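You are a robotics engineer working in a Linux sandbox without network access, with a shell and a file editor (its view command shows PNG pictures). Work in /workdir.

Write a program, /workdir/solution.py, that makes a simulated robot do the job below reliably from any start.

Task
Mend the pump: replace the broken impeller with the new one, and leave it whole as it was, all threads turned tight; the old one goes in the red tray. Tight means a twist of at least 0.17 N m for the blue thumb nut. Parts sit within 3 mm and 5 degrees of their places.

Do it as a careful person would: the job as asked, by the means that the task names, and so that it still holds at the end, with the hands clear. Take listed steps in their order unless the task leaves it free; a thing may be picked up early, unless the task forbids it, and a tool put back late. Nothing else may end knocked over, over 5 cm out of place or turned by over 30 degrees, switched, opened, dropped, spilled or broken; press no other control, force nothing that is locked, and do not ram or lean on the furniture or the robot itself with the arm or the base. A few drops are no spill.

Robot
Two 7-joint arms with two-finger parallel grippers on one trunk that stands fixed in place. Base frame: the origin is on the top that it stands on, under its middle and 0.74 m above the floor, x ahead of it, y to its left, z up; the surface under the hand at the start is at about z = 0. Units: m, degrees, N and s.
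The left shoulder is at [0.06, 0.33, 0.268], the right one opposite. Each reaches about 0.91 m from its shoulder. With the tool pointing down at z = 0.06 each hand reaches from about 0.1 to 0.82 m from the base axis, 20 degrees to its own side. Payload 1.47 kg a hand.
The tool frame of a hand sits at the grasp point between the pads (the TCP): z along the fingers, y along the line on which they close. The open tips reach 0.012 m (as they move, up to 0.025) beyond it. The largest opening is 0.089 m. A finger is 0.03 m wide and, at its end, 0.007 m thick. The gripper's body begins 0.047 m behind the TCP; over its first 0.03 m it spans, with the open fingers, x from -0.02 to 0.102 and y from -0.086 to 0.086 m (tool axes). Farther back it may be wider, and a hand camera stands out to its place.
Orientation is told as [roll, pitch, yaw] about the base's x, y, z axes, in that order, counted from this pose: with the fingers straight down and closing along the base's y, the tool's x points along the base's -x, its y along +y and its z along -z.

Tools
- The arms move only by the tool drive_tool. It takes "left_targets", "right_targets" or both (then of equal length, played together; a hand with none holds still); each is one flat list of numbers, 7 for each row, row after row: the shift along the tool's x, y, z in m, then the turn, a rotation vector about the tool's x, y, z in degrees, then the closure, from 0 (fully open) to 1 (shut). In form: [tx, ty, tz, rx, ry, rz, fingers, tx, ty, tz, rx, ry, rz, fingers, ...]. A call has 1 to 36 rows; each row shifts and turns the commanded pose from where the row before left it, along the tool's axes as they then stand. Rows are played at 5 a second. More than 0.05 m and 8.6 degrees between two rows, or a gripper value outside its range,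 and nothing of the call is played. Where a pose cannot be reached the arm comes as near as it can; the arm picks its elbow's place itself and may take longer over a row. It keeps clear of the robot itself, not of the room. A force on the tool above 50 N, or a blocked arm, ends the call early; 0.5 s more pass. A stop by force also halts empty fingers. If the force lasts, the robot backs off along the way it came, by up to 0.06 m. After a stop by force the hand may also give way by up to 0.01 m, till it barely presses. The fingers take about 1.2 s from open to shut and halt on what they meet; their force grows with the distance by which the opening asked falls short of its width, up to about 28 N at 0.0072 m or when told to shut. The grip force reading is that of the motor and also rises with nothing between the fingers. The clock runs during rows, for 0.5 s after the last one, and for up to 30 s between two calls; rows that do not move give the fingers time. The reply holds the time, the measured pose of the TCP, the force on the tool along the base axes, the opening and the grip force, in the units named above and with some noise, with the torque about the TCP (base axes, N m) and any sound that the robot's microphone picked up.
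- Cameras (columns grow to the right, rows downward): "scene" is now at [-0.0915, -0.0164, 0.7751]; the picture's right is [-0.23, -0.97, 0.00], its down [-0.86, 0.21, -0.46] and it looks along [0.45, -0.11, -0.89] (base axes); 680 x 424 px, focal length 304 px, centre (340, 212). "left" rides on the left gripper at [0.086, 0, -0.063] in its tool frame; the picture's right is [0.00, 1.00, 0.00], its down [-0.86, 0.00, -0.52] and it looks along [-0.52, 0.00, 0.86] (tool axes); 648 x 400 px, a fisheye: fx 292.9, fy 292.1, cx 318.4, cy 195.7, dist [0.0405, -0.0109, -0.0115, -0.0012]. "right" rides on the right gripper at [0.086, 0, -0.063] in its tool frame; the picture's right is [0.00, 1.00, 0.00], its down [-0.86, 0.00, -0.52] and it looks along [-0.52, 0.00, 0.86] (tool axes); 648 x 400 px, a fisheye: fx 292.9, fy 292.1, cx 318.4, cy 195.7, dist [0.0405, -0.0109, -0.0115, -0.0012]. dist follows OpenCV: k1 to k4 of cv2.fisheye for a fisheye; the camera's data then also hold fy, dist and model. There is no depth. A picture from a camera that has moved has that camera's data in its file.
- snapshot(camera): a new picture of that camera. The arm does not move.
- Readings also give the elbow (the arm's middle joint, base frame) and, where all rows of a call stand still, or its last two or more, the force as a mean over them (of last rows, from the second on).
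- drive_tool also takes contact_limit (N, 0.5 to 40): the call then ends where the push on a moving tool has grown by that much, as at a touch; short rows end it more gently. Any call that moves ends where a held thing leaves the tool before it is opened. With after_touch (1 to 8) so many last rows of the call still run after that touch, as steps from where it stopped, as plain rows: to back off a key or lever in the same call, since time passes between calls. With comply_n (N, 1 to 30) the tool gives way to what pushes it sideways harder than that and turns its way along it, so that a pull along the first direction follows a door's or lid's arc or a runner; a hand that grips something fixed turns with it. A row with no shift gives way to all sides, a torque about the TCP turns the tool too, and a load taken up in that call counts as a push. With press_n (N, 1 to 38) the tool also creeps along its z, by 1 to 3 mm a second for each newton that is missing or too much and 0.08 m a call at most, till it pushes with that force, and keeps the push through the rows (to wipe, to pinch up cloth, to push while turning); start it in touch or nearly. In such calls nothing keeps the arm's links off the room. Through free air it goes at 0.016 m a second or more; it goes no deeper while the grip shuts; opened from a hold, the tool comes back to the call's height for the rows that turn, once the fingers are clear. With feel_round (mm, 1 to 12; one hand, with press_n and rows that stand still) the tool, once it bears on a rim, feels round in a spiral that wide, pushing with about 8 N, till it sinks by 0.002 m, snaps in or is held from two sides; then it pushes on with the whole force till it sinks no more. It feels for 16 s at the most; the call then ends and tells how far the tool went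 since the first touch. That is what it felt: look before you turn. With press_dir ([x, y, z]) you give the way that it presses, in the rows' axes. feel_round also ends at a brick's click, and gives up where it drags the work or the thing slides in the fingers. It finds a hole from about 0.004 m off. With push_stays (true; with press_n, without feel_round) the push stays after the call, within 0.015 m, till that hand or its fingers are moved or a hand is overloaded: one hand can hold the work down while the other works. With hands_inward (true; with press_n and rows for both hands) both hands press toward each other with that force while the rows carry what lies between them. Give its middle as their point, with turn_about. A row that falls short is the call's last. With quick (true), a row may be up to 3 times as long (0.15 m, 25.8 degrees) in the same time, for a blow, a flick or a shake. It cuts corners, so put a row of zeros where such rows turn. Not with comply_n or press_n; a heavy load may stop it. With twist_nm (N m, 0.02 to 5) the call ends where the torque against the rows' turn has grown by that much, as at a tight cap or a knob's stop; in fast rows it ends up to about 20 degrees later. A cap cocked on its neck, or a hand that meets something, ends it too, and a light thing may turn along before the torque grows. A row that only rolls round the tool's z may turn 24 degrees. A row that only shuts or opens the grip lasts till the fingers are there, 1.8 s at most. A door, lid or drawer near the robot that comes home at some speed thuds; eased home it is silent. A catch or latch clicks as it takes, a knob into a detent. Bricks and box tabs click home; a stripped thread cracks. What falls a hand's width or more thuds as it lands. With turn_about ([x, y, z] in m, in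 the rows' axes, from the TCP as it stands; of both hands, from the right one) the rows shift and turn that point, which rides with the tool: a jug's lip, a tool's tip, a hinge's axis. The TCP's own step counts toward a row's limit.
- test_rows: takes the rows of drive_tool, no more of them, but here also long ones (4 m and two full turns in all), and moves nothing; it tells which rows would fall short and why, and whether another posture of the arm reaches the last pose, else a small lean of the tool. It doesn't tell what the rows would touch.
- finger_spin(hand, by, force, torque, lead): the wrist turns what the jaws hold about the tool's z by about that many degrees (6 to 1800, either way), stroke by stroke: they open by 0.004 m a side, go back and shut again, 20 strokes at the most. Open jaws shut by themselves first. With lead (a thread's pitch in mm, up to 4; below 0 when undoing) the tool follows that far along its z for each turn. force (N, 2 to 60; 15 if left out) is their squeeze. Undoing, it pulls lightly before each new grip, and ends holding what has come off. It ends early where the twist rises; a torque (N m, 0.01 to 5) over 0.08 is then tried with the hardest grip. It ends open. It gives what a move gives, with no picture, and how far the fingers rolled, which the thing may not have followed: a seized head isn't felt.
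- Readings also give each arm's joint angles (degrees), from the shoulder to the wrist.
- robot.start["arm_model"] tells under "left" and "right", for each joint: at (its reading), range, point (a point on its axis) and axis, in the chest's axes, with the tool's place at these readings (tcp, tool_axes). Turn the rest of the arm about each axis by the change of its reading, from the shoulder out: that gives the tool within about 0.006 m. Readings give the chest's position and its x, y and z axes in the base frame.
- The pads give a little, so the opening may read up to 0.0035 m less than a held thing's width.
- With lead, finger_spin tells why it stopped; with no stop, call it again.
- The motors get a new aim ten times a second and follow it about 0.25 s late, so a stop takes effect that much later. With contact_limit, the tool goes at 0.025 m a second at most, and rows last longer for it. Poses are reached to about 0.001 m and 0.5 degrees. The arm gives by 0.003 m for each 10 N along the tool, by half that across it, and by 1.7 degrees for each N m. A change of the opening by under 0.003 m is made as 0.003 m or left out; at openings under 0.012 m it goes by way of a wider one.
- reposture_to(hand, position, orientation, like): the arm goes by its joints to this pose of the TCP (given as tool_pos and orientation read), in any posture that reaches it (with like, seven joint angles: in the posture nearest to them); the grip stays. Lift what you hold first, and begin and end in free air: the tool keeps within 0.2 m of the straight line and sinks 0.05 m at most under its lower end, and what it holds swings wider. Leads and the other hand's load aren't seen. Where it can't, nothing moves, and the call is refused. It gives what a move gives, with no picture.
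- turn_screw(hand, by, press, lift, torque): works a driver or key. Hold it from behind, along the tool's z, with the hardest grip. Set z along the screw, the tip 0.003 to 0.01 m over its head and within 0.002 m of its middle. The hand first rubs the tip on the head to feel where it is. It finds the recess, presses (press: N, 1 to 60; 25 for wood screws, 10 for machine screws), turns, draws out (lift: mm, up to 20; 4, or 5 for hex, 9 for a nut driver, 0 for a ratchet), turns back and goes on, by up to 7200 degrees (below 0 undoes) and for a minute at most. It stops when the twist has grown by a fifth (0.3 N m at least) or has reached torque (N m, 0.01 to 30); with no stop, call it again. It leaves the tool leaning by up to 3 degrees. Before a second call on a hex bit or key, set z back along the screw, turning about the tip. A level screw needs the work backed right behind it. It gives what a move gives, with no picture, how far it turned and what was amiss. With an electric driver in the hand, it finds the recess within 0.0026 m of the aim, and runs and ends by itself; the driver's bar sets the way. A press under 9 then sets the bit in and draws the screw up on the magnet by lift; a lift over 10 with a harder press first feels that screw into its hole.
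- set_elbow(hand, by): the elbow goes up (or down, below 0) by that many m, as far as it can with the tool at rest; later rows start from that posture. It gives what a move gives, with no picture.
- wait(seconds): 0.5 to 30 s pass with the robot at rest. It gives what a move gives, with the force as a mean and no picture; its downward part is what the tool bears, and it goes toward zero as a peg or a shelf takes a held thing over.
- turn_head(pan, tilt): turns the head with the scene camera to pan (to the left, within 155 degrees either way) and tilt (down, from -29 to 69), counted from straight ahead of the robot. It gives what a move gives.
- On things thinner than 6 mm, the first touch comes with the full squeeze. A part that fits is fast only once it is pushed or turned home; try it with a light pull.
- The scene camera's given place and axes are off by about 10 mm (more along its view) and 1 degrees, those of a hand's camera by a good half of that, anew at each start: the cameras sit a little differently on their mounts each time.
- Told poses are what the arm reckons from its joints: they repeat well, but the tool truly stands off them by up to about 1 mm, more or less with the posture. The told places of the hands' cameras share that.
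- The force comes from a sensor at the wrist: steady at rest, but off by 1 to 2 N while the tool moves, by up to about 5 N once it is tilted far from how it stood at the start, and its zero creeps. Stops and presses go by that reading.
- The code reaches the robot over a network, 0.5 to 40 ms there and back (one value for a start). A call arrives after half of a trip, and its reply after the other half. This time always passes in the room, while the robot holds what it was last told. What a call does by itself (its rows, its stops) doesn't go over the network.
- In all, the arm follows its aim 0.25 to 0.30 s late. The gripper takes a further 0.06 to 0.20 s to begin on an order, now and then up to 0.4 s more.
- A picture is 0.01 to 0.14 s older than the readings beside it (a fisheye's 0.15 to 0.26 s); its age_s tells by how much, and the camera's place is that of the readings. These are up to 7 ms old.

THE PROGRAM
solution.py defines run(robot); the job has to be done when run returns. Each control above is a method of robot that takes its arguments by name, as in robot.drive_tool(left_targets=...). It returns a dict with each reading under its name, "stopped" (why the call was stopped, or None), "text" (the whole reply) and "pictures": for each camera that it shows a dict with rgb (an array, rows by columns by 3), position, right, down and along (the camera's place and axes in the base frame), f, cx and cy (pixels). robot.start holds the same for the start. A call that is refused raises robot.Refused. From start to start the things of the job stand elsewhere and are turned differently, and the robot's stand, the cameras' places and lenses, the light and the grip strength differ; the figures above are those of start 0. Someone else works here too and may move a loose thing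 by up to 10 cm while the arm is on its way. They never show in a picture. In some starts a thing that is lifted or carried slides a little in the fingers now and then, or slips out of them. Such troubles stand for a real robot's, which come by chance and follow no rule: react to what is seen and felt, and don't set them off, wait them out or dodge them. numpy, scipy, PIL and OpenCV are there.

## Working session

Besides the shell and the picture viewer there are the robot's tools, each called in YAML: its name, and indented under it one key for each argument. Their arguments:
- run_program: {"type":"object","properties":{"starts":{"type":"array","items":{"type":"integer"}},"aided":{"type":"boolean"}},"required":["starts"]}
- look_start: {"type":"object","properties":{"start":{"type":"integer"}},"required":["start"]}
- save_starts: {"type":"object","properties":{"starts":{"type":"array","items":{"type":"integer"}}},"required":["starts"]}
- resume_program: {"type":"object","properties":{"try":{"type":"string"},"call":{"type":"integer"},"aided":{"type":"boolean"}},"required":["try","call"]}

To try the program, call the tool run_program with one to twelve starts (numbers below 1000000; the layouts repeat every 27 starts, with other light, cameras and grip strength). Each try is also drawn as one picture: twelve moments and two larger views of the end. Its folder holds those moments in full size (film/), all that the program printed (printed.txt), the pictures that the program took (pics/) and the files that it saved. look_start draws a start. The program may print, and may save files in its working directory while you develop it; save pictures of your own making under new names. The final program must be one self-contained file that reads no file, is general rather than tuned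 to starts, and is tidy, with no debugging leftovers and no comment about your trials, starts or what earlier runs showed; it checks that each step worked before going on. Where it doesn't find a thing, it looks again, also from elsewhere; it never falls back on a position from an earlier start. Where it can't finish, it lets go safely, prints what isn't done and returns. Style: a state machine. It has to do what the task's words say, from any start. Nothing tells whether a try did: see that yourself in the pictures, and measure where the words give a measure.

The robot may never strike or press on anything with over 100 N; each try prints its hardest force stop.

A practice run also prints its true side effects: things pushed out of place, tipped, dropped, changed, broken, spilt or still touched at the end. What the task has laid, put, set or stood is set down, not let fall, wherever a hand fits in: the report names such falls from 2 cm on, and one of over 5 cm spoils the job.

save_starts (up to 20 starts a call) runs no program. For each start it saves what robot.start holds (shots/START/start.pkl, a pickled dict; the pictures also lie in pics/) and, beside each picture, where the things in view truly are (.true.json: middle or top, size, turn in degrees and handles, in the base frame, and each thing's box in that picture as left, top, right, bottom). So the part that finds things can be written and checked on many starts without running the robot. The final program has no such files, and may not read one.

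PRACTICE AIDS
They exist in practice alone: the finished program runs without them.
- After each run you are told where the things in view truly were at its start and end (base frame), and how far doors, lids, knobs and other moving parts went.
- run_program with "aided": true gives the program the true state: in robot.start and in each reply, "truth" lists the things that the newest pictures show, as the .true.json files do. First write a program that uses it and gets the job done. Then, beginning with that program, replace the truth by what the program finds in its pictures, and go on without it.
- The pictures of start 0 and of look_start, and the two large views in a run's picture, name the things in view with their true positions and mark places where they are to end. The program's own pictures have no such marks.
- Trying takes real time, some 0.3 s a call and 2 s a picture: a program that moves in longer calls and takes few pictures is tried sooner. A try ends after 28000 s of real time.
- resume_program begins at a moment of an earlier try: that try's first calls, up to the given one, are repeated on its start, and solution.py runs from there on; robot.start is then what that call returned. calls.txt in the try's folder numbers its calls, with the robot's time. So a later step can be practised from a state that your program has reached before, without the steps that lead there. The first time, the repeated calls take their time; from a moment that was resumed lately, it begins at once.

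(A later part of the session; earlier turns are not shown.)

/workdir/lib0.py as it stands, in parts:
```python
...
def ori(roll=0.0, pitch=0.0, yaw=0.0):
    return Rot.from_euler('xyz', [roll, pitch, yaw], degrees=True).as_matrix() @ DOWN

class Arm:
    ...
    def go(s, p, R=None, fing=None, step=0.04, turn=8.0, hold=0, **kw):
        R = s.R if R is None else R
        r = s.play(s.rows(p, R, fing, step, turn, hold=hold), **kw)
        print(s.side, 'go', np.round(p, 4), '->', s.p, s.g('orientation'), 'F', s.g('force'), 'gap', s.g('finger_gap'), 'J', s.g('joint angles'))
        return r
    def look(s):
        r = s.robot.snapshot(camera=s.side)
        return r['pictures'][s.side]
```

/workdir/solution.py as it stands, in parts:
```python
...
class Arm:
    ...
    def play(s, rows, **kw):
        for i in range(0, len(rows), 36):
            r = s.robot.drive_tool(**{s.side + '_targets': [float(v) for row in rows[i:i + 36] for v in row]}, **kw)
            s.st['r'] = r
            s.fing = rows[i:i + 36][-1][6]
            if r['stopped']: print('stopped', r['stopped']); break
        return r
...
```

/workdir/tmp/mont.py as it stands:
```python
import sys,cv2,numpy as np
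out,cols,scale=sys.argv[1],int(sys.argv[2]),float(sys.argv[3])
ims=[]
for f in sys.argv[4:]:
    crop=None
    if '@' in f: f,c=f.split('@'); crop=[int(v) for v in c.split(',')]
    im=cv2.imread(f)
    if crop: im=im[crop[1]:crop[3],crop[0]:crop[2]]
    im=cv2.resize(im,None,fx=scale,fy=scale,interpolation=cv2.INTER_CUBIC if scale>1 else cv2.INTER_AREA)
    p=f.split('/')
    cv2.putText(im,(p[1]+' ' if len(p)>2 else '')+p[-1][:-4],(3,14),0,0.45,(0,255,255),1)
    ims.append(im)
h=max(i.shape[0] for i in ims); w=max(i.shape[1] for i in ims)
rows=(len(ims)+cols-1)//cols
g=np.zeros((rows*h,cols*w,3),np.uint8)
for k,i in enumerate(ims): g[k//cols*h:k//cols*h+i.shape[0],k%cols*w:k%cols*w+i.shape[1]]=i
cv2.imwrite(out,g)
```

View /workdir/tmp/a.png

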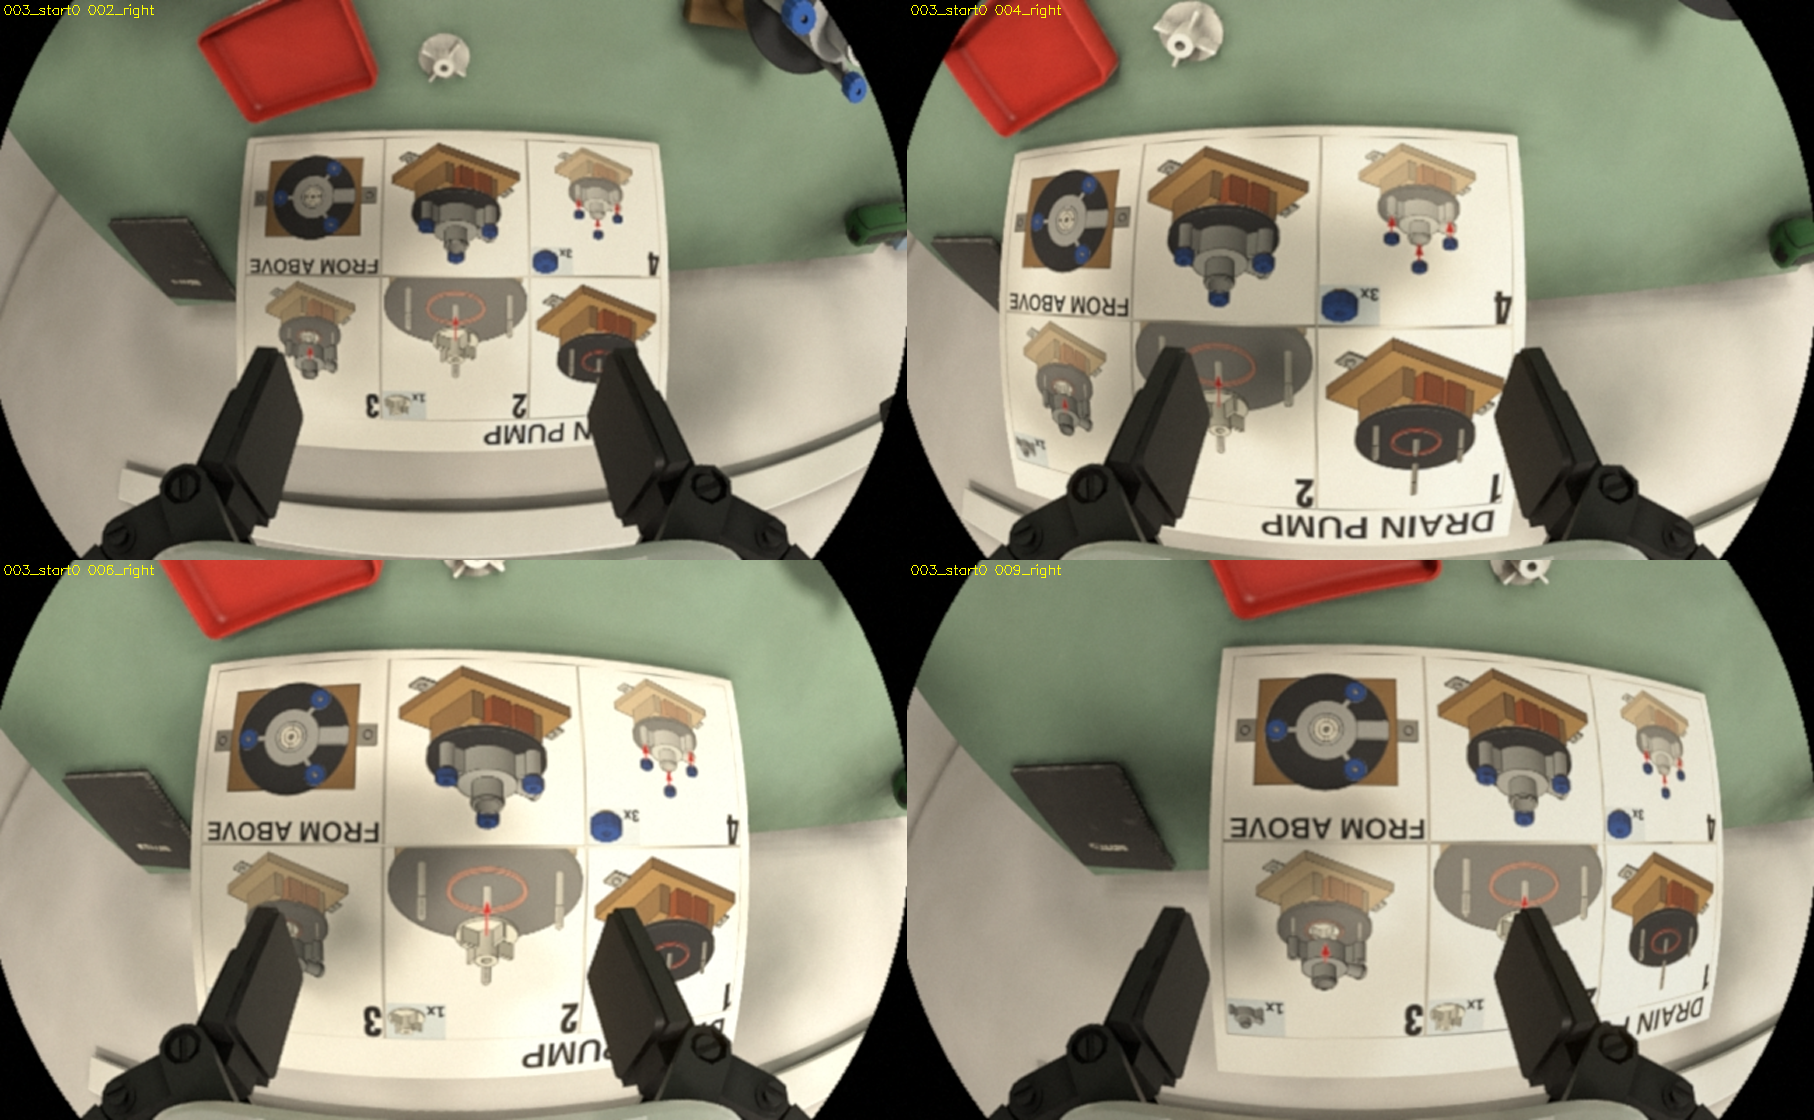

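View /workdir/tmp/b.png

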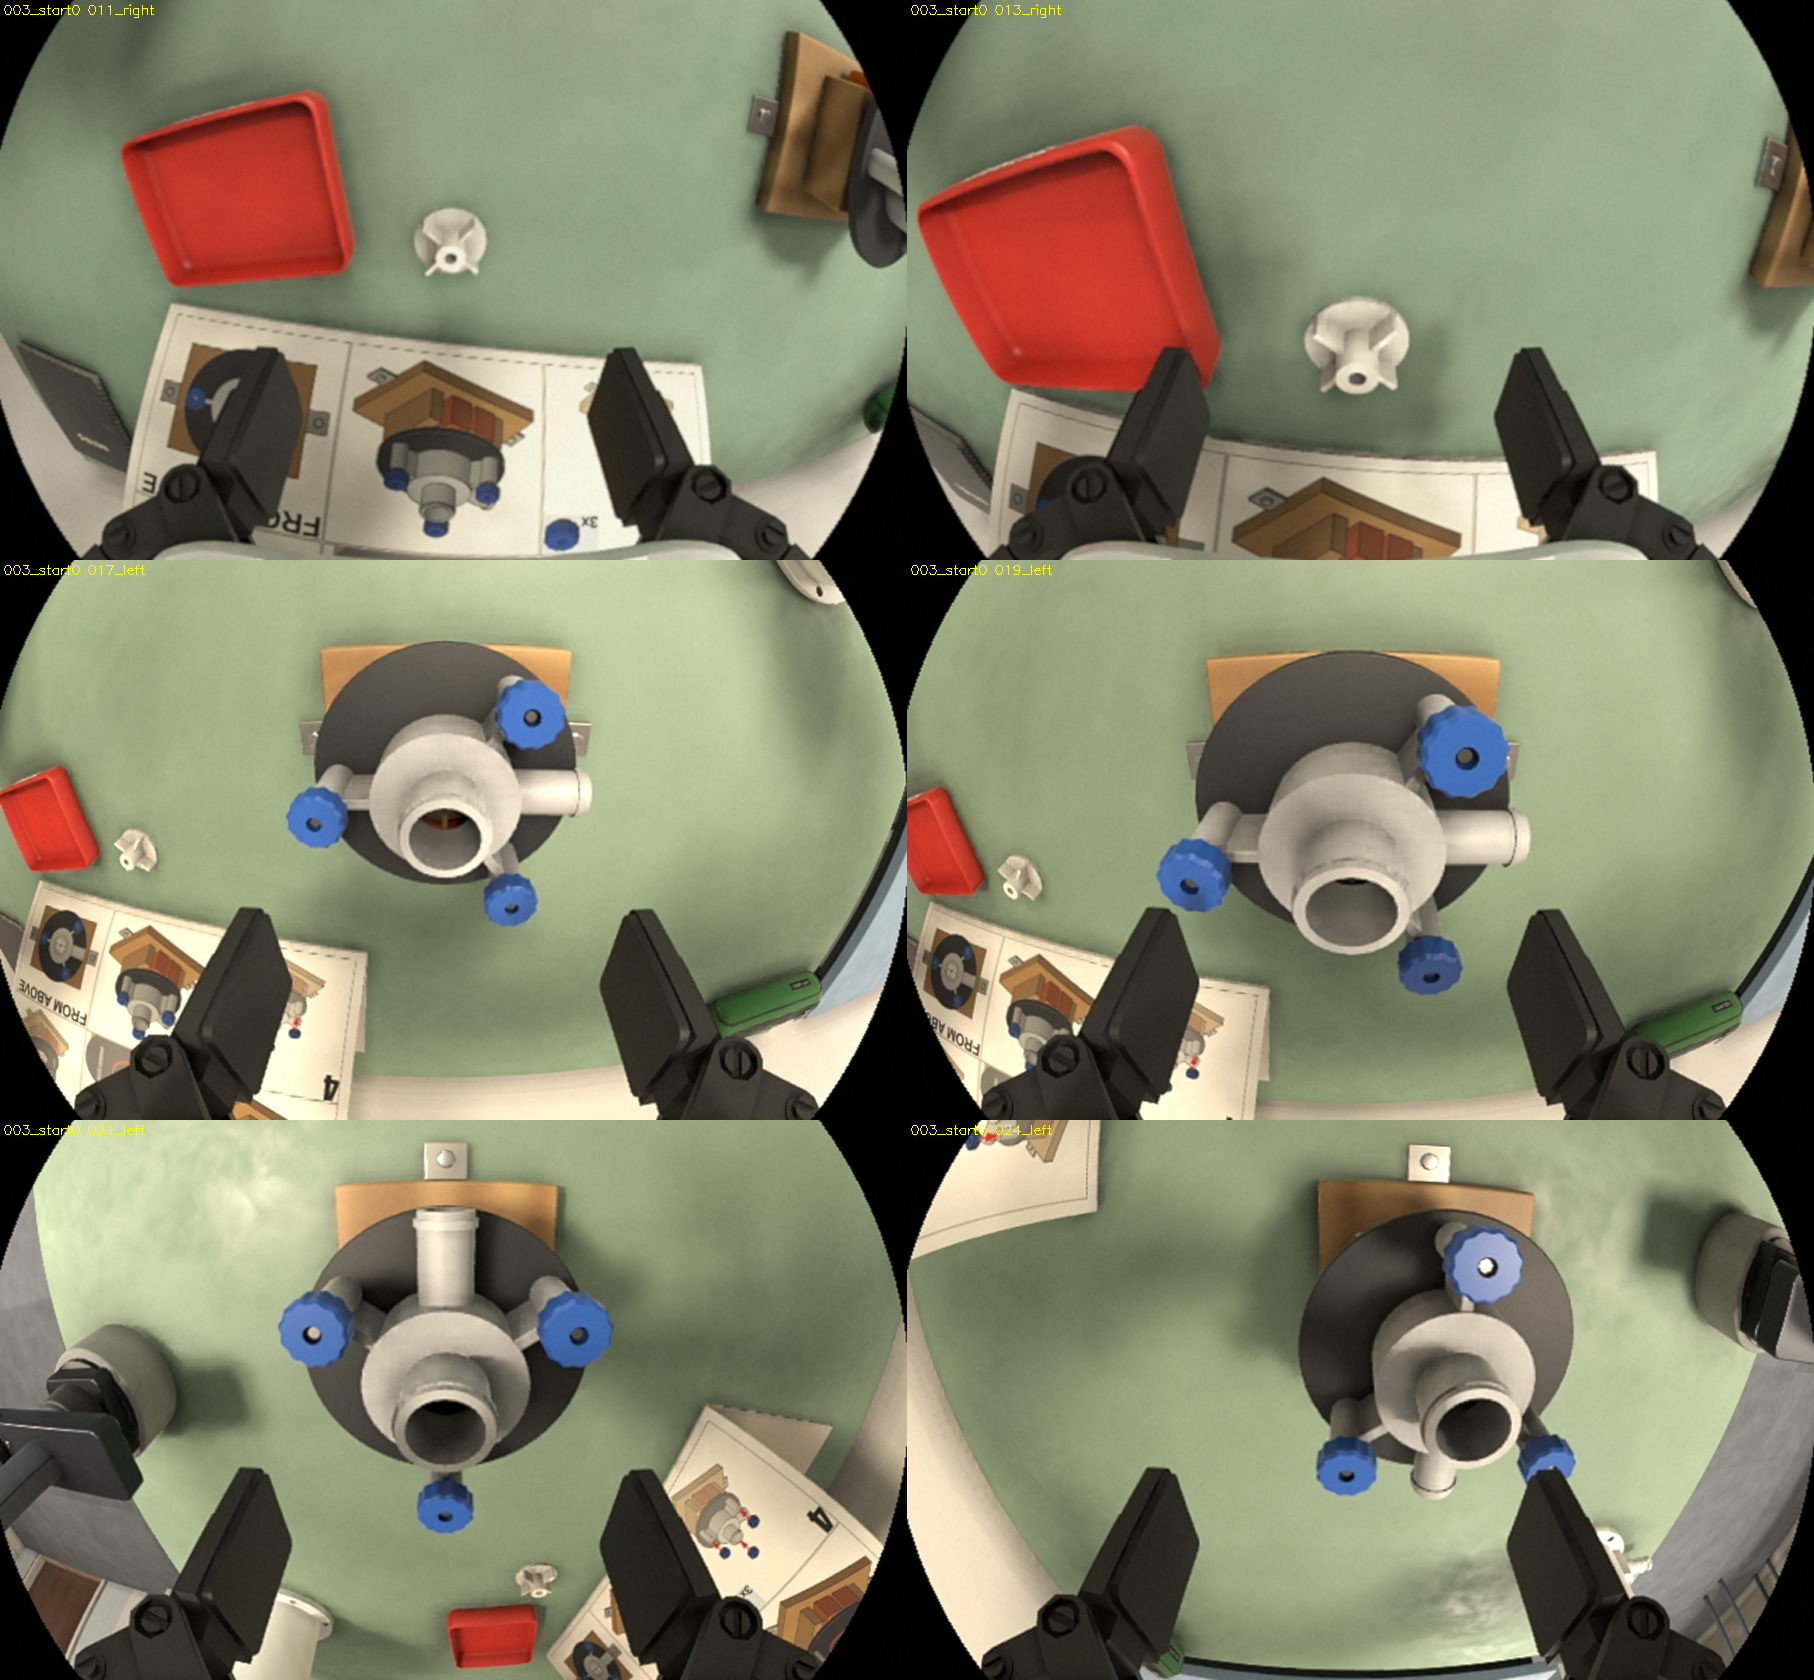

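```bash
cd /workdir; cat > body.py <<'E'

def brief(r):
    print('   |', ' | '.join(l for l in r['text'].split('\n') if not l.startswith(('right_', 'chest', 'head', 'left_elbow'))))
def tr(r, name):
    print('   T', [(t['centre'], t['yaw'], t['tilt'], t['foot_top_z']) for t in r['truth']['things'] if name in t['name']] if isinstance(r['truth'], dict) else [(t['centre'], t['yaw'], t['tilt'], t['foot_top_z']) for t in r['truth'] if name in t['name']])

def run(robot):
    st = {'r': robot.start}
    L, R = Arm(robot, 'left', st), Arm(robot, 'right', st)
    L.go([0.40, 0.22, 0.2], ori(0, 0, 0))
    L.go([0.40, 0.22, 0.035], ori(0, 0, 0))
    for f in [0, 0.2, 0.4, 0.5, 0.6, 0.7, 0.8, 0.9, 1.0]:
        L.go([0.40, 0.22, 0.032], ori(0, 0, 0), fing=f, hold=1)
        L.look()
        r = L.go([0.40, 0.22, 0.005], ori(0, 0, 0), step=0.001, contact_limit=2.0)
        L.go([0.40, 0.22, 0.032], ori(0, 0, 0))
    brief(r)
    L.go([0.40, 0.22, 0.2], ori(0, 0, 0), fing=0.5)
    L.go([0.303, 0.0805, 0.17], ori(0, 0, 0), fing=0.55)
    L.look()
    L.go([0.303, 0.0805, 0.131], ori(0, 0, 0), step=0.01, hold=2)
    r = robot.snapshot(camera='left'); tr(r, 'nut')
    r = L.go([0.303, 0.0805, 0.131], ori(0, 0, 0), fing=1.0, hold=3); brief(r)
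    for i in range(4):
        r = robot.finger_spin(hand='left', by=-360, lead=-1.0, torque=0.6); st['r'] = r; brief(r)
        r = robot.snapshot(camera='left'); tr(r, 'nut')
E
cat lib0.py body.py > solution.py
```

```text
(no output)
```

run_program:
  starts: [0]
  aided: true

```text
start 0: the program ran to its end; ended at 189 s after 52 calls; force stops 0; side effects: none; picture: runs/004_start0/film.png
truly, at the start (base frame, m): new impeller middle [0.352, -0.229, 0.012], turned -42.0 degrees; pump housing middle [0.26, 0.053, 0.103], turned -90.0 degrees; blue thumb nut middle [0.26, -0.003, 0.113], turned -90.0 degrees; blue thumb nut middle [0.303, 0.081, 0.113], turned -90.0 degrees; blue thumb nut middle [0.217, 0.08, 0.113], turned -90.0 degrees; broken impeller middle [0.26, 0.05, 0.086], turned -90.0 degrees; red tray inside top [0.317, -0.353, 0.004], turned -84.0 degrees; pump leaflet middle [0.526, -0.242, 0.133], turned -98.0 degrees; red tray middle [0.317, -0.353, 0.013], turned -84.0 degrees
truly, at the end (base frame, m): new impeller middle [0.352, -0.229, 0.012], turned -42.0 degrees; pump housing middle [0.26, 0.053, 0.103], turned -90.0 degrees; blue thumb nut middle [0.26, -0.003, 0.113], turned -90.0 degrees; blue thumb nut middle [0.303, 0.081, 0.117], turned -90.0 degrees; blue thumb nut middle [0.217, 0.08, 0.113], turned -90.0 degrees; red tray inside top [0.317, -0.353, 0.004], turned -84.0 degrees; pump leaflet middle [0.526, -0.242, 0.133], turned -98.0 degrees; red tray middle [0.317, -0.353, 0.013], turned -84.0 degrees
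8.5, -15.1, -2.7, 149.9, -0.9, 45.1, -133.8]
   | time: 52.1 | left_tool_pos: [0.3026, 0.0804, 0.1309] | left_orientation: [-0.1, 0.0, -0.4] | left_force: [0.2, -2.9, 0.0] | left_mean force: [-0.18, -1.83, -0.05] | left_ft_torque: [-0.02, -0.03, -0.02] | left_finger_gap: 0.0249 | left_grip_force: 28.2 | left_joint angles: [48.5, -15.1, -2.7, 149.9, -0.9, 45.1, -133.8] | left joints allow a turn about the tool's z of: [50.0, -350.0]
   | time: 76.6 | left_tool_pos: [0.304, 0.0803, 0.1325] | left_orientation: [0.1, 0.1, 180.0] | left_force: [-0.1, 0.0, 0.0] | left_mean force: [-0.02, -0.08, -0.06] | left_ft_torque: [0.0, -0.02, 0.0] | left_finger_gap: 0.0375 | left_grip_force: 0.0 | left_joint angles: [23.6, -16.2, 22.2, 149.6, 8.4, 45.6, 39.1] | fingers rolled: -360.0 | strokes: 3
   T [([0.26, -0.003, 0.113], -90.0, 0, [0.105, 0.12]), ([0.303, 0.081, 0.114], -90.0, 0, [0.106, 0.121]), ([0.217, 0.08, 0.113], -90.0, 0, [0.105, 0.12])]
   | time: 113.6 | left_tool_pos: [0.3037, 0.0805, 0.1332] | left_orientation: [0.0, 0.4, -179.9] | left_force: [-0.3, -0.1, -0.3] | left_mean force: [-0.24, -0.05, -0.29] | left_ft_torque: [0.0, -0.04, 0.01] | left_finger_gap: 0.0375 | left_grip_force: 0.0 | left_joint angles: [18.2, -17.2, 27.8, 149.6, 10.7, 46.0, 37.6] | fingers rolled: -360.0 | strokes: 4
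   T [([0.26, -0.003, 0.113], -90.0, 0, [0.105, 0.12]), ([0.303, 0.081, 0.115], -90.0, 0, [0.107, 0.122]), ([0.217, 0.08, 0.113], -90.0, 0, [0.105, 0.12])]
   | time: 152.1 | left_tool_pos: [0.3035, 0.0801, 0.1342] | left_orientation: [-0.3, 0.7, -179.6] | left_force: [-0.1, 0.1, -0.3] | left_mean force: [-0.14, 0.06, -0.34] | left_ft_torque: [-0.02, -0.02, 0.0] | left_finger_gap: 0.0375 | left_grip_force: 0.0 | left_joint angles: [17.1, -17.6, 29.1, 149.6, 10.7, 46.1, 38.1] | fingers rolled: -360.0 | strokes: 4
   T [([0.26, -0.003, 0.113], -90.0, 0, [0.105, 0.12]), ([0.303, 0.081, 0.116], -90.0, 0, [0.108, 0.123]), ([0.217, 0.08, 0.113], -90.0, 0, [0.105, 0.12])]
   | time: 188.8 | left_tool_pos: [0.3031, 0.08, 0.1347] | left_orientation: [-0.8, 0.9, -179.5] | left_force: [-0.1, -0.1, -0.6] | left_mean force: [-0.06, 0.05, -0.51] | left_ft_torque: [0.02, -0.03, -0.01] | left_finger_gap: 0.0375 | left_grip_force: 0.0 | left_joint angles: [17.8, -17.5, 28.8, 149.5, 9.9, 46.3, 39.1] | fingers rolled: -360.0 | strokes: 4
   T [([0.26, -0.003, 0.113], -90.0, 0, [0.105, 0.12]), ([0.303, 0.081, 0.117], -90.0, 0, [0.109, 0.124]), ([0.217, 0.08, 0.113], -90.0, 0, [0.105, 0.12])]
```

```bash
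cd /workdir; grep -A1 "^stopped" runs/004_start0/printed.txt | cut -c1-130 | grep -v '^--'; ls runs/004_start0/pics | grep png | tr '\n' ' '
```

```text
stopped stopped in row 21 (left hand): the force on the tool changed by as much as was asked; the commanded pose now lies on the r
left go [0.4   0.22  0.005] -> [0.3999 0.2199 0.0128] [-0.1, 0.0, -0.3] F [-0.2, 0.2, 0.3] gap 0.0888 J [41.3, 7.5, -21.9, 152.3, 
stopped stopped in row 15 (left hand): the force on the tool changed by as much as was asked; the commanded pose now lies on the r
left go [0.4   0.22  0.005] -> [0.4003 0.22   0.0192] [-0.1, -0.1, 0.2] F [-0.3, 0.0, 0.2] gap 0.0708 J [41.4, 6.2, -22.4, 152.3, 
stopped stopped in row 11 (left hand): the force on the tool changed by as much as was asked; the commanded pose now lies on the r
left go [0.4   0.22  0.005] -> [0.3997 0.2199 0.0229] [-0.1, -0.1, 0.2] F [-0.1, 0.0, 0.2] gap 0.0528 J [41.3, 5.2, -22.5, 152.4, 
stopped stopped in row 10 (left hand): the force on the tool changed by as much as was asked; the commanded pose now lies on the r
left go [0.4   0.22  0.005] -> [0.4007 0.2199 0.0243] [-0.1, -0.1, 0.2] F [0.1, 0.0, 0.3] gap 0.0441 J [41.1, 5.1, -22.3, 152.2, 5
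stopped stopped in row 9 (left hand): the force on the tool changed by as much as was asked; the commanded pose now lies on the ro
left go [0.4   0.22  0.005] -> [0.4006 0.2198 0.0254] [-0.1, -0.1, 0.2] F [0.2, 0.1, 0.2] gap 0.036 J [41.0, 4.9, -22.2, 152.3, 4.
stopped stopped in row 9 (left hand): the force on the tool changed by as much as was asked; the commanded pose now lies on the ro
left go [0.4   0.22  0.005] -> [0.4007 0.2194 0.0257] [0.0, 0.0, 0.2] F [-0.2, 0.1, 0.0] gap 0.0267 J [40.8, 4.8, -22.1, 152.2, 4.
stopped stopped in row 8 (left hand): the force on the tool changed by as much as was asked; the commanded pose now lies on the ro
left go [0.4   0.22  0.005] -> [0.4006 0.2195 0.0259] [0.0, 0.0, 0.2] F [-0.2, 0.2, -0.1] gap 0.018 J [40.6, 4.8, -21.9, 152.1, 4.
stopped stopped in row 9 (left hand): the force on the tool changed by as much as was asked; the commanded pose now lies on the ro
left go [0.4   0.22  0.005] -> [0.4009 0.2196 0.0257] [0.0, 0.0, -0.3] F [-0.4, 0.2, 0.3] gap 0.0081 J [40.4, 4.8, -21.7, 152.1, 4
stopped stopped in row 9 (left hand): the force on the tool changed by as much as was asked; the commanded pose now lies on the ro
left go [0.4   0.22  0.005] -> [0.4009 0.2195 0.0248] [0.0, 0.0, 0.2] F [-0.5, 0.2, 0.4] gap 0.0 J [40.2, 4.9, -21.5, 152.1, 4.6, 
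000_left.png 000_right.png 000_scene.png 004_left.png 009_left.png 014_left.png 019_left.png 024_left.png 028_left.png 033_left.png 038_left.png 042_left.png 048_left.png 051_left.png 055_left.png 058_left.png 061_left.png 064_left.png 
```

```bash
cd /workdir; cat >> lib0.py <<'E'

def brief(r, skip='right_'):
    print('   |', ' | '.join(l.replace('left_','').replace('right_','') for l in r['text'].split('\n') if not l.startswith((skip, 'chest', 'head')) and 'elbow' not in l))
def truth(r):
    t = r['truth']
    return t['things'] if isinstance(t, dict) else t
def tr(r, name):
    print('   T', [(t['name'][:6], t.get('centre'), t['yaw'], t.get('tilt')) for t in truth(r) if name in t['name']])
E
cat > body.py <<'E'

def run(robot):
    import time
    st = {'r': robot.wait(seconds=0.5)}
    L, R = Arm(robot, 'left', st), Arm(robot, 'right', st)
    for i in range(6):
        t0 = time.time()
        r = robot.finger_spin(hand='left', by=-720, lead=-1.0); st['r'] = r; brief(r)
        print(time.time() - t0)
        r2 = robot.snapshot(camera='left'); tr(r2, 'nut')
        if r['left_finger_gap'] < 0.03: break
    L.fing = 1.0
    L.go(L.p + [0, 0, 0.03], step=0.005); r2 = robot.snapshot(camera='left'); tr(r2, 'nut')
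    R.go([0.30, -0.16, 0.14], ori(80, 0, 0) ); R.look()
E
cat lib0.py body.py > solution.py
```

```text
(no output)
```

resume_program:
  try: "runs/004_start0"
  call: 52
  aided: true

```text
start 0: the program ran to its end; ended at 270 s after 9 calls; force stops 0; side effects: pump nut1 is still touched; picture: runs/005_start0/film.png
truly, at the start (base frame, m): new impeller middle [0.352, -0.229, 0.012], turned -42.0 degrees; pump housing middle [0.26, 0.053, 0.103], turned -90.0 degrees; blue thumb nut middle [0.26, -0.003, 0.113], turned -90.0 degrees; blue thumb nut middle [0.303, 0.081, 0.113], turned -90.0 degrees; blue thumb nut middle [0.217, 0.08, 0.113], turned -90.0 degrees; broken impeller middle [0.26, 0.05, 0.086], turned -90.0 degrees; red tray inside top [0.317, -0.353, 0.004], turned -84.0 degrees; pump leaflet middle [0.526, -0.242, 0.133], turned -98.0 degrees; red tray middle [0.317, -0.353, 0.013], turned -84.0 degrees
truly, at the end (base frame, m): new impeller middle [0.352, -0.229, 0.012], turned -42.0 degrees; pump housing middle [0.26, 0.053, 0.103], turned -90.0 degrees; blue thumb nut middle [0.26, -0.003, 0.113], turned -90.0 degrees; blue thumb nut middle [0.303, 0.081, 0.154], turned 62.0 degrees; blue thumb nut middle [0.217, 0.08, 0.113], turned -90.0 degrees; broken impeller middle [0.26, 0.05, 0.086], turned -90.0 degrees; red tray inside top [0.317, -0.353, 0.004], turned -84.0 degrees; red tray middle [0.317, -0.353, 0.013], turned -84.0 degrees; pump leaflet middle [0.526, -0.242, 0.133], turned -98.0 degrees
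   | time: 256.7 | tool_pos: [0.3023, 0.0801, 0.1362] | orientation: [-1.2, 1.3, -178.7] | force: [-0.5, 0.0, -0.2] | mean force: [-0.41, -0.05, -0.11] | ft_torque: [0.01, -0.08, 0.0] | finger_gap: 0.0375 | grip_force: 0.0 | joint angles: [15.0, -18.3, 31.9, 149.3, 10.7, 46.9, 39.5] | fingers rolled: -720.0 | strokes: 6
45.739521503448486
   T [('blue t', [0.26, -0.003, 0.113], -90.0, 0), ('blue t', [0.303, 0.081, 0.119], -89.0, 0), ('blue t', [0.217, 0.08, 0.113], -90.0, 0)]
   | time: 265.6 | tool_pos: [0.3037, 0.08, 0.1416] | orientation: [1.7, -0.4, -28.5] | force: [-0.4, 0.0, -0.4] | ft_torque: [0.0, -0.07, 0.0] | finger_gap: 0.0249 | grip_force: 27.9 | joint angles: [-15.9, -32.5, 61.0, 147.0, 32.8, 54.9, 172.0] | fingers rolled: -150.0 | strokes: 2 | stopped: it has come off its thread and is still held
8.162064552307129
   T [('blue t', [0.26, -0.003, 0.113], -90.0, 0), ('blue t', [0.303, 0.081, 0.124], 62.0, 3), ('blue t', [0.217, 0.08, 0.113], -90.0, 0)]
left go [0.3037 0.08   0.1716] -> [0.3036 0.0798 0.1716] [1.7, -0.5, -28.6] F [-0.5, 0.0, -0.4] gap 0.0249 J [-19.1, -40.3, 60.3, 143.8, 36.7, 63.9, 167.6]
   T [('blue t', [0.26, -0.003, 0.113], -90.0, 0), ('blue t', [0.303, 0.081, 0.154], 62.0, 3), ('blue t', [0.217, 0.08, 0.113], -90.0, 0)]
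right go [ 0.3  -0.16  0.14] -> [ 0.3001 -0.16    0.1402] [80.0, 0.0, 0.0] F [-0.1, -0.1, -1.4] gap 0.0888 J [55.6, -94.0, -118.4, 167.5, -40.7, 45.8, -172.9]
```

```bash
cd /workdir; ls runs/005_start0/pics | grep png | tr '\n' ' '; P=runs/005_start0/pics; F=$(ls $P/*left.png | tail -1); G=$(ls $P/*right.png | tail -1);  python3 tmp/mont.py tmp/a.png 2 2.5 $F@130,80,510,400 $G@130,0,510,320 runs/004_start0/pics/051_left.png@130,80,510,400 runs/003_start0/pics/013_right.png@260,190,380,300
```

```text
065_left.png 069_left.png 071_left.png 073_left.png 076_right.png 
```

View /workdir/tmp/a.png

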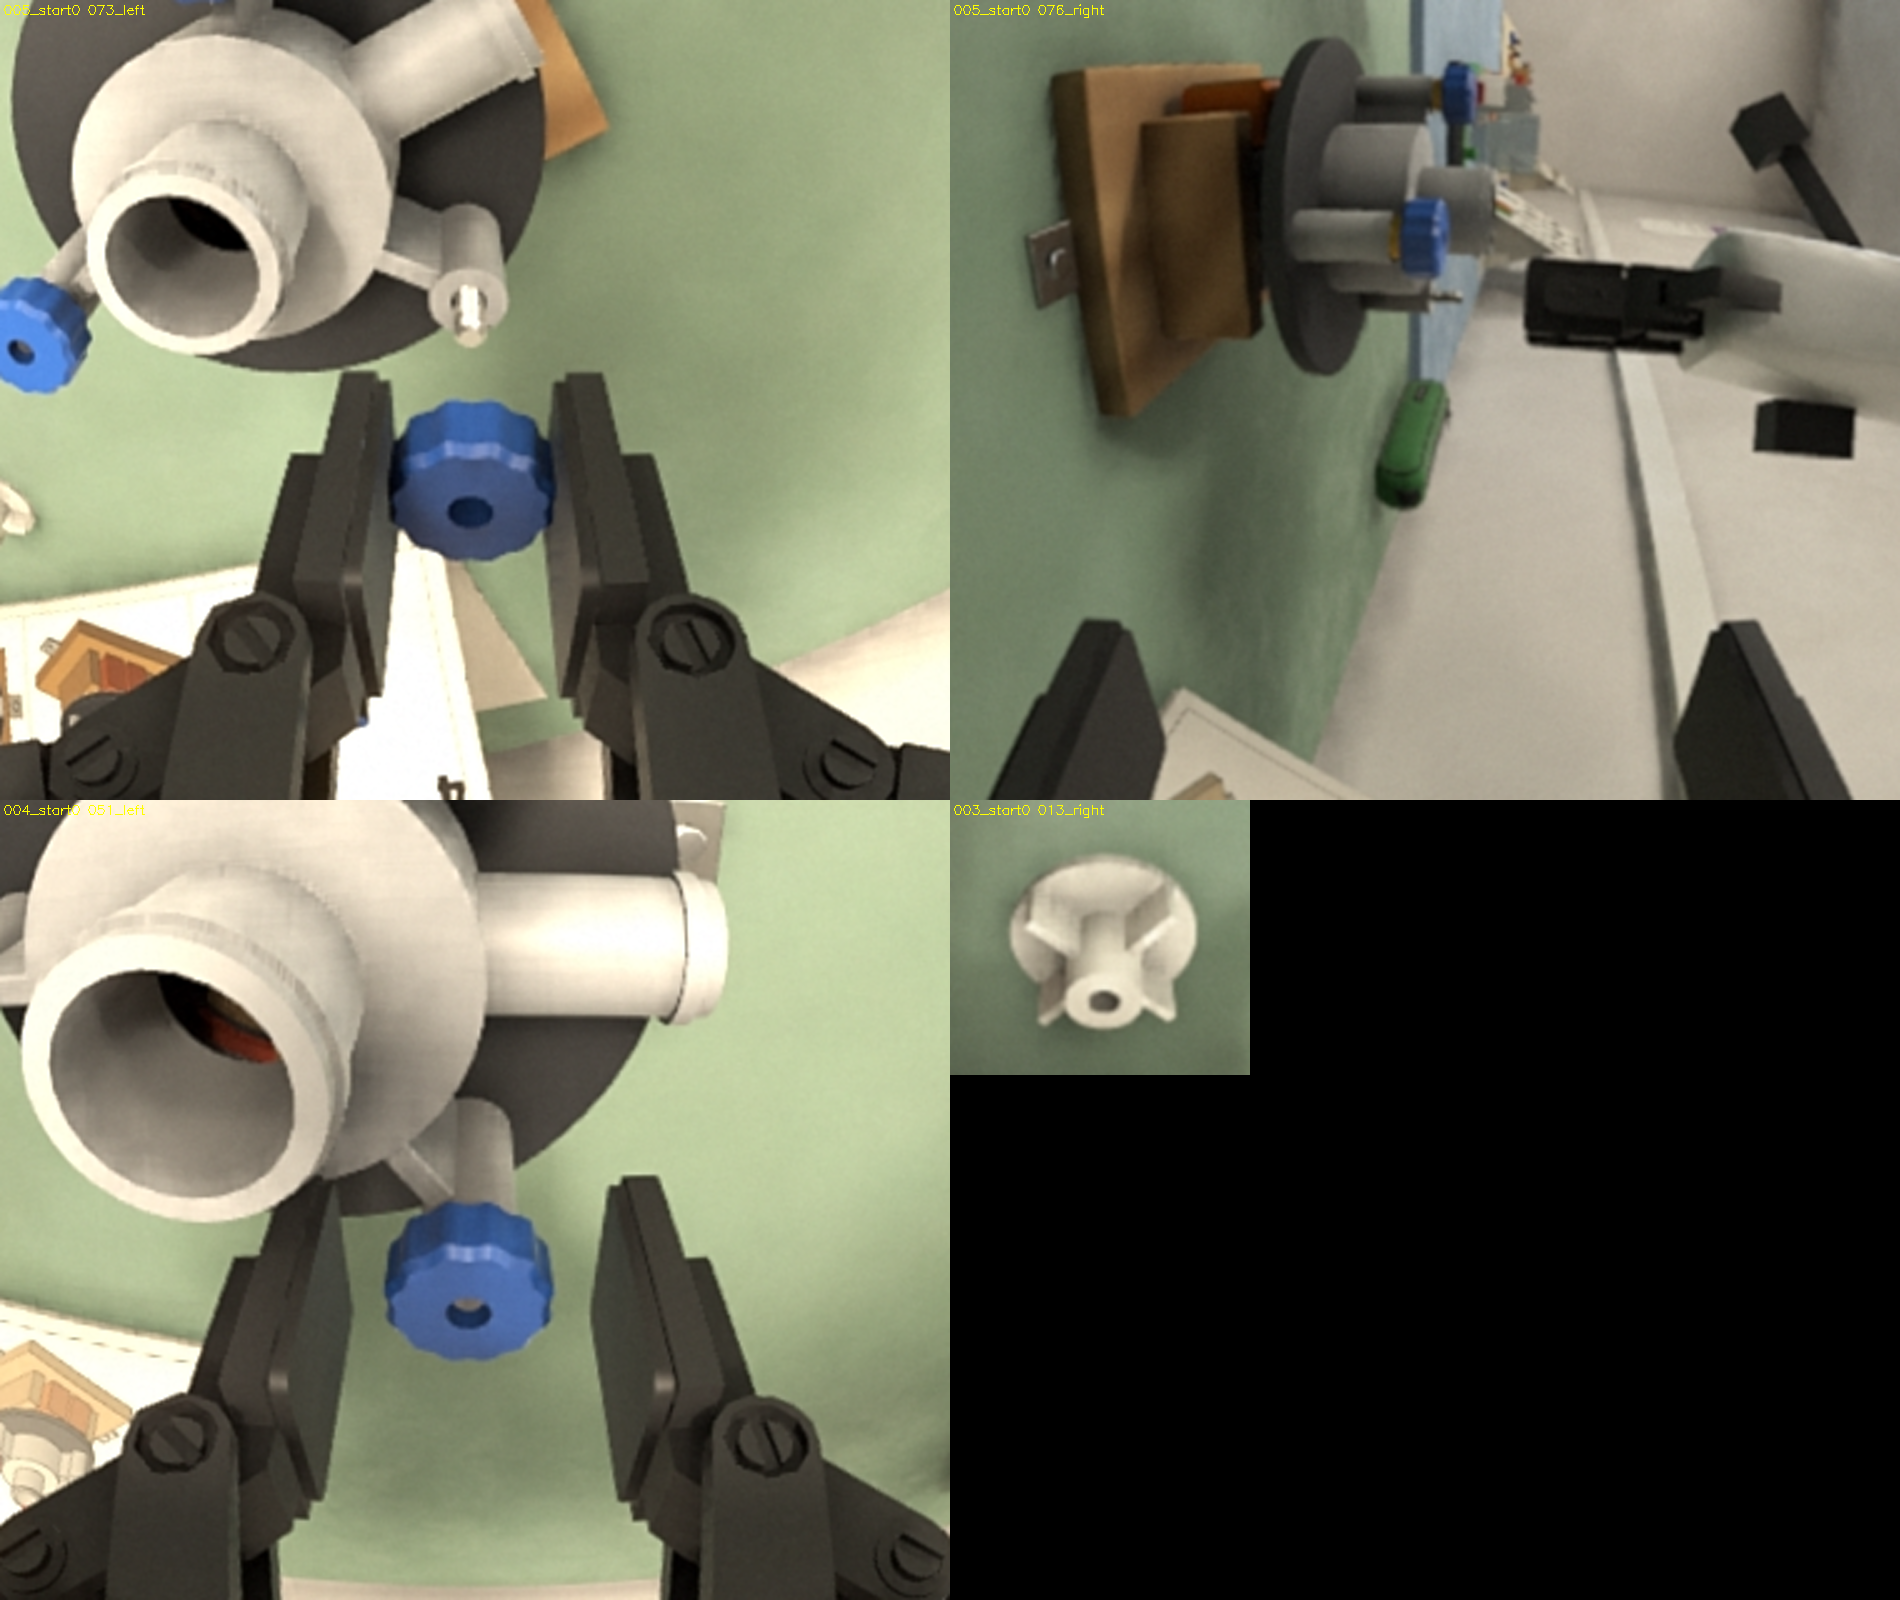

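```bash
cd /workdir; cat > lib0.py <<'E'
import math, time
import numpy as np
import cv2
from scipy.spatial.transform import Rotation as Rot

DOWN = np.diag([-1.0, 1.0, -1.0])

def ori(roll=0.0, pitch=0.0, yaw=0.0):
    return Rot.from_euler('xyz', [roll, pitch, yaw], degrees=True).as_matrix() @ DOWN
def clo(gap): return float(np.clip(1 - gap / 0.089, 0, 1))

class Arm:
    def __init__(s, robot, side, st):
        s.robot, s.side, s.st = robot, side, st
        s.fing = clo(s.g('finger_gap')) if s.g('grip_force') < 5 else 1.0
        s.sync()
    def sync(s): s.cp, s.cR = s.p, s.R
    def g(s, k): return s.st['r'][s.side + '_' + k]
    @property
    def p(s): return np.array(s.g('tool_pos'))
    @property
    def R(s): return ori(*s.g('orientation'))
    def rows(s, p, R, fing=None, step=0.04, turn=8.0, hold=0):
        p0, R0 = s.cp, s.cR
        fing = s.fing if fing is None else fing
        d = np.asarray(p, float) - p0
        rv = Rot.from_matrix(R0.T @ R).as_rotvec()
        n = max(1, int(math.ceil(np.linalg.norm(d) / step)), int(math.ceil(np.degrees(np.linalg.norm(rv)) / turn)))
        out = []
        for i in range(n):
            Ri = R0 @ Rot.from_rotvec(rv * i / n).as_matrix()
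            out.append([*(Ri.T @ d / n), *np.degrees(rv / n), fing])
        out += [[0, 0, 0, 0, 0, 0, fing]] * hold
        return out
    def play(s, rows, **kw):
        for i in range(0, len(rows), 36):
            part = rows[i:i + 36]
            r = s.robot.drive_tool(**{s.side + '_targets': [float(v) for row in part for v in row]}, **kw)
            s.st['r'] = r
            s.fing = part[-1][6]
            for row in part:
                s.cp = s.cp + s.cR @ np.array(row[:3]); s.cR = s.cR @ Rot.from_rotvec(row[3:6], degrees=True).as_matrix()
            if r['stopped'] or 'press_n' in kw or 'comply_n' in kw: s.sync()
            if r['stopped']: print('stopped', r['stopped']); break
        return r
    def show(s, tag=''):
        print(f"{s.st['r']['time']:6.1f}", s.side[0], tag, 'err', np.round((s.p - s.cp) * 1000, 1), np.round(np.degrees(Rot.from_matrix(s.R @ s.cR.T).as_rotvec()), 1), 'at', s.p, s.g('orientation'), 'F', s.g('force'), s.g('ft_torque'), 'gap', s.g('finger_gap'), 'J', np.round(s.g('joint angles')).astype(int).tolist())
    def go(s, p, R=None, fing=None, step=0.04, turn=8.0, hold=0, quiet=False, **kw):
        R = s.cR if R is None else R
        r = s.play(s.rows(p, R, fing, step, turn, hold=hold), **kw)
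        if not quiet: s.show('go')
        return r
    def look(s):
        r = s.robot.snapshot(camera=s.side)
        return r

def brief(r, skip='right_'):
    print('   |', ' | '.join(l.replace('left_','').replace('right_','') for l in r['text'].split('\n') if not l.startswith((skip, 'chest', 'head')) and 'elbow' not in l))
def truth(r):
    t = r['truth']
    return t['things'] if isinstance(t, dict) else t
def tr(r, name):
    print('   T', [(t['name'][:6], t.get('centre'), t['yaw'], t.get('tilt')) for t in truth(r) if name in t['name']])
E
cat > body.py <<'E'

def run(robot):
    st = {'r': robot.start}
    L, R = Arm(robot, 'left', st), Arm(robot, 'right', st)
    L.go([0.3, 0.40, 0.33], ori(0, 0, 0))
    nuts = [(0.26, -0.0025), (0.303, 0.0805), (0.217, 0.0802)]
    parks = [(0.18, -0.10), (0.24, -0.10), (0.30, -0.10)]
    for k, (x, y) in enumerate(nuts):
        R.go([x, y, 0.18], ori(0, 0, -70), fing=clo(0.036), hold=2); brief(st['r'], 'left_'); R.look()
        z = 0.133
        R.go([x, y, z], step=0.015, hold=2); R.look()
        for i in range(12):
            t0 = time.time()
            R.play([[0, 0, 0, 0, 0, 0, 1.0]])
            if i == 0 and k == 0:
                R.show('grip')
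                for j in range(8):
                    R.play([[0, 0, 0, 0, 0, -2, 1.0]]); R.show('brk')
                R.play([[0, 0, 0, 0, 0, 0, clo(0.034)], [0, 0, 0, 0, 0, 16, clo(0.034)], [0, 0, 0, 0, 0, 0, 1.0]][:1])
                R.play([[0, 0, 0, 0, 0, 16, clo(0.034)], [0, 0, 0, 0, 0, 0, 1.0]])
            n = 10
            R.play([[0, 0, 0, 0, 0, -24, 1.0]] * n)
            if k == 0: R.show('turned')
            z += n * 24 / 360 * 0.001
            if i >= 8:
                R.go([x, y, z + 0.002], hold=2, quiet=True); R.show('pull')
                if R.g('force')[2] > -3: break
                R.go([x, y, z], quiet=True)
            R.play([[0, 0, 0, 0, 0, 0, clo(0.034)]] + [[0, 0, 0, 0, 0, 24, clo(0.034)]] * n)
            R.go([x, y, z], quiet=True)
            if k == 0: R.show('back %.1f' % (time.time() - t0))
        tr(R.look(), 'nut')
        R.go([x, y, 0.18], step=0.01); tr(R.look(), 'nut')
        R.play([[0, 0, 0, 0, 0, 24, 1.0]] * 7)
        R.go([*parks[k], 0.18], ori(0, 0, 0))
        R.go([*parks[k], 0.036], ori(0, 0, 0))
        R.go([*parks[k], 0.02], step=0.001, contact_limit=2.0)
        R.play([[0, 0, 0, 0, 0, 0, clo(0.036)]]); tr(R.look(), 'nut')
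        R.go([*parks[k], 0.18]); R.look()
E
cat lib0.py body.py > solution.py
```

```text
(no output)
```

run_program:
  starts: [0]
  aided: true

```text
start 0: the program ran to its end; ended at 297 s after 173 calls; force stops 0; side effects: none; picture: runs/006_start0/film.png
truly, at the start (base frame, m): new impeller middle [0.352, -0.229, 0.012], turned -42.0 degrees; pump housing middle [0.26, 0.053, 0.103], turned -90.0 degrees; blue thumb nut middle [0.26, -0.003, 0.113], turned -90.0 degrees; blue thumb nut middle [0.303, 0.081, 0.113], turned -90.0 degrees; blue thumb nut middle [0.217, 0.08, 0.113], turned -90.0 degrees; broken impeller middle [0.26, 0.05, 0.086], turned -90.0 degrees; red tray inside top [0.317, -0.353, 0.004], turned -84.0 degrees; pump leaflet middle [0.526, -0.242, 0.133], turned -98.0 degrees; red tray middle [0.317, -0.353, 0.013], turned -84.0 degrees
truly, at the end (base frame, m): new impeller middle [0.352, -0.229, 0.012], turned -42.0 degrees; pump housing middle [0.26, 0.053, 0.103], turned -90.0 degrees; blue thumb nut middle [0.134, 0.015, 0.008], turned -72.0 degrees; blue thumb nut middle [0.303, 0.081, 0.119], turned -150.0 degrees; blue thumb nut middle [0.116, -0.09, 0.008], turned -62.0 degrees; broken impeller middle [0.26, 0.05, 0.086], turned -90.0 degrees; red tray inside top [0.317, -0.353, 0.004], turned -84.0 degrees; pump leaflet middle [0.526, -0.242, 0.133], turned -98.0 degrees; red tray middle [0.317, -0.353, 0.013], turned -84.0 degrees; pencil case middle [0.586, 0.475, 0.03], turned -83.0 degrees
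.1, -0.2] [0.01, 0.01, 0.01] gap 0.036 J [168, -62, -77, 122, -60, 86, 3]
   | time: 202.2 | tool_pos: [0.2173, 0.0811, 0.1794] | orientation: [-0.1, -0.3, -69.9] | force: [0.1, -0.1, -0.2] | mean force: [0.06, 0.33, -0.26] | ft_torque: [0.01, 0.01, 0.01] | finger_gap: 0.036 | grip_force: 0.0 | joint angles: [168.4, -62.5, -76.7, 122.5, -59.9, 85.9, 2.9] | right joints allow a turn about the tool's z of: [210.0, -180.0]
 204.1 r go err [-0.5  0.2 -0.1] [-0.3 -0.   0.1] at [0.2165 0.0804 0.1329] [-0.1, -0.3, -69.9] F [0.1, -0.1, -0.1] [0.02, 0.01, 0.0] gap 0.036 J [169, -64, -82, 126, -65, 81, 4]
 274.7 r pull err [-1.   1.2 -2. ] [  0.2   0.2 -53.8] at [0.216  0.0814 0.139 ] [0.0, -0.3, 116.2] F [1.3, 6.7, -5.6] [0.23, -0.03, 0.0] gap 0.024 J [175, -91, -71, 124, -80, 106, -176]
 284.8 r pull err [-1.1  0.7 -0.4] [  0.5   0.4 -53.4] at [0.2159 0.0809 0.1413] [-0.1, -0.6, 116.6] F [1.2, 5.1, -2.2] [0.13, -0.02, 0.01] gap 0.024 J [175, -91, -71, 124, -80, 106, -176]
   T [('blue t', [0.134, 0.015, 0.008], -72.0, 0), ('blue t', [0.303, 0.081, 0.119], -150.0, 0), ('blue t', [0.216, 0.08, 0.121], 101.0, 1)]
 286.4 r go err [-2.2 -1.7 -0.3] [  0.2  -0.1 -54.4] at [0.2148 0.0785 0.1797] [-0.2, 0.0, 115.6] F [0.0, -0.1, -0.6] [0.02, 0.01, 0.0] gap 0.024 J [175, -85, -68, 122, -74, 105, -175]
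   T [('blue t', [0.134, 0.015, 0.008], -72.0, 0), ('blue t', [0.303, 0.081, 0.119], -150.0, 0), ('blue t', [0.215, 0.077, 0.159], 100.0, 0)]
 290.0 r go err [-1.811e+02  6.100e+00  1.000e-01] [  0.2  -0.1 -53.7] at [ 0.1189 -0.0939  0.1801] [0.2, 0.0, -53.7] F [-0.2, 0.0, -0.7] [0.0, -0.03, -0.01] gap 0.024 J [142, -78, -51, 157, -50, 92, -2]
 291.4 r go err [-180.7    5.6    0.2] [  0.1  -0.  -53.7] at [ 0.1193 -0.0944  0.0362] [0.1, 0.0, -53.7] F [0.1, -0.1, -0.5] [0.03, 0.01, 0.0] gap 0.024 J [141, -73, -84, 167, -80, 75, 1]
stopped stopped in row 10 (right hand): the force on the tool changed by as much as was asked; the commanded pose now lies on the row's line, as far along as the tool got
 294.0 r go err [0. 0. 0.] [0. 0. 0.] at [ 0.1191 -0.0937  0.0282] [0.1, 0.0, -53.7] F [0.0, -0.2, -0.1] [0.02, 0.01, 0.01] gap 0.024 J [142, -72, -86, 167, -82, 74, 2]
   T [('blue t', [0.134, 0.015, 0.008], -72.0, 0), ('blue t', [0.303, 0.081, 0.119], -150.0, 0), ('blue t', [0.118, -0.093, 0.008], -69.0, 0)]
 297.0 r go err [ 0.4 -0.1  0.1] [0.1 0.1 0.1] at [ 0.3004 -0.1001  0.1801] [0.1, 0.1, -53.6] F [0.1, 0.0, -0.5] [0.0, 0.0, 0.0] gap 0.0351 J [128, -76, -63, 142, -60, 94, -31]
```

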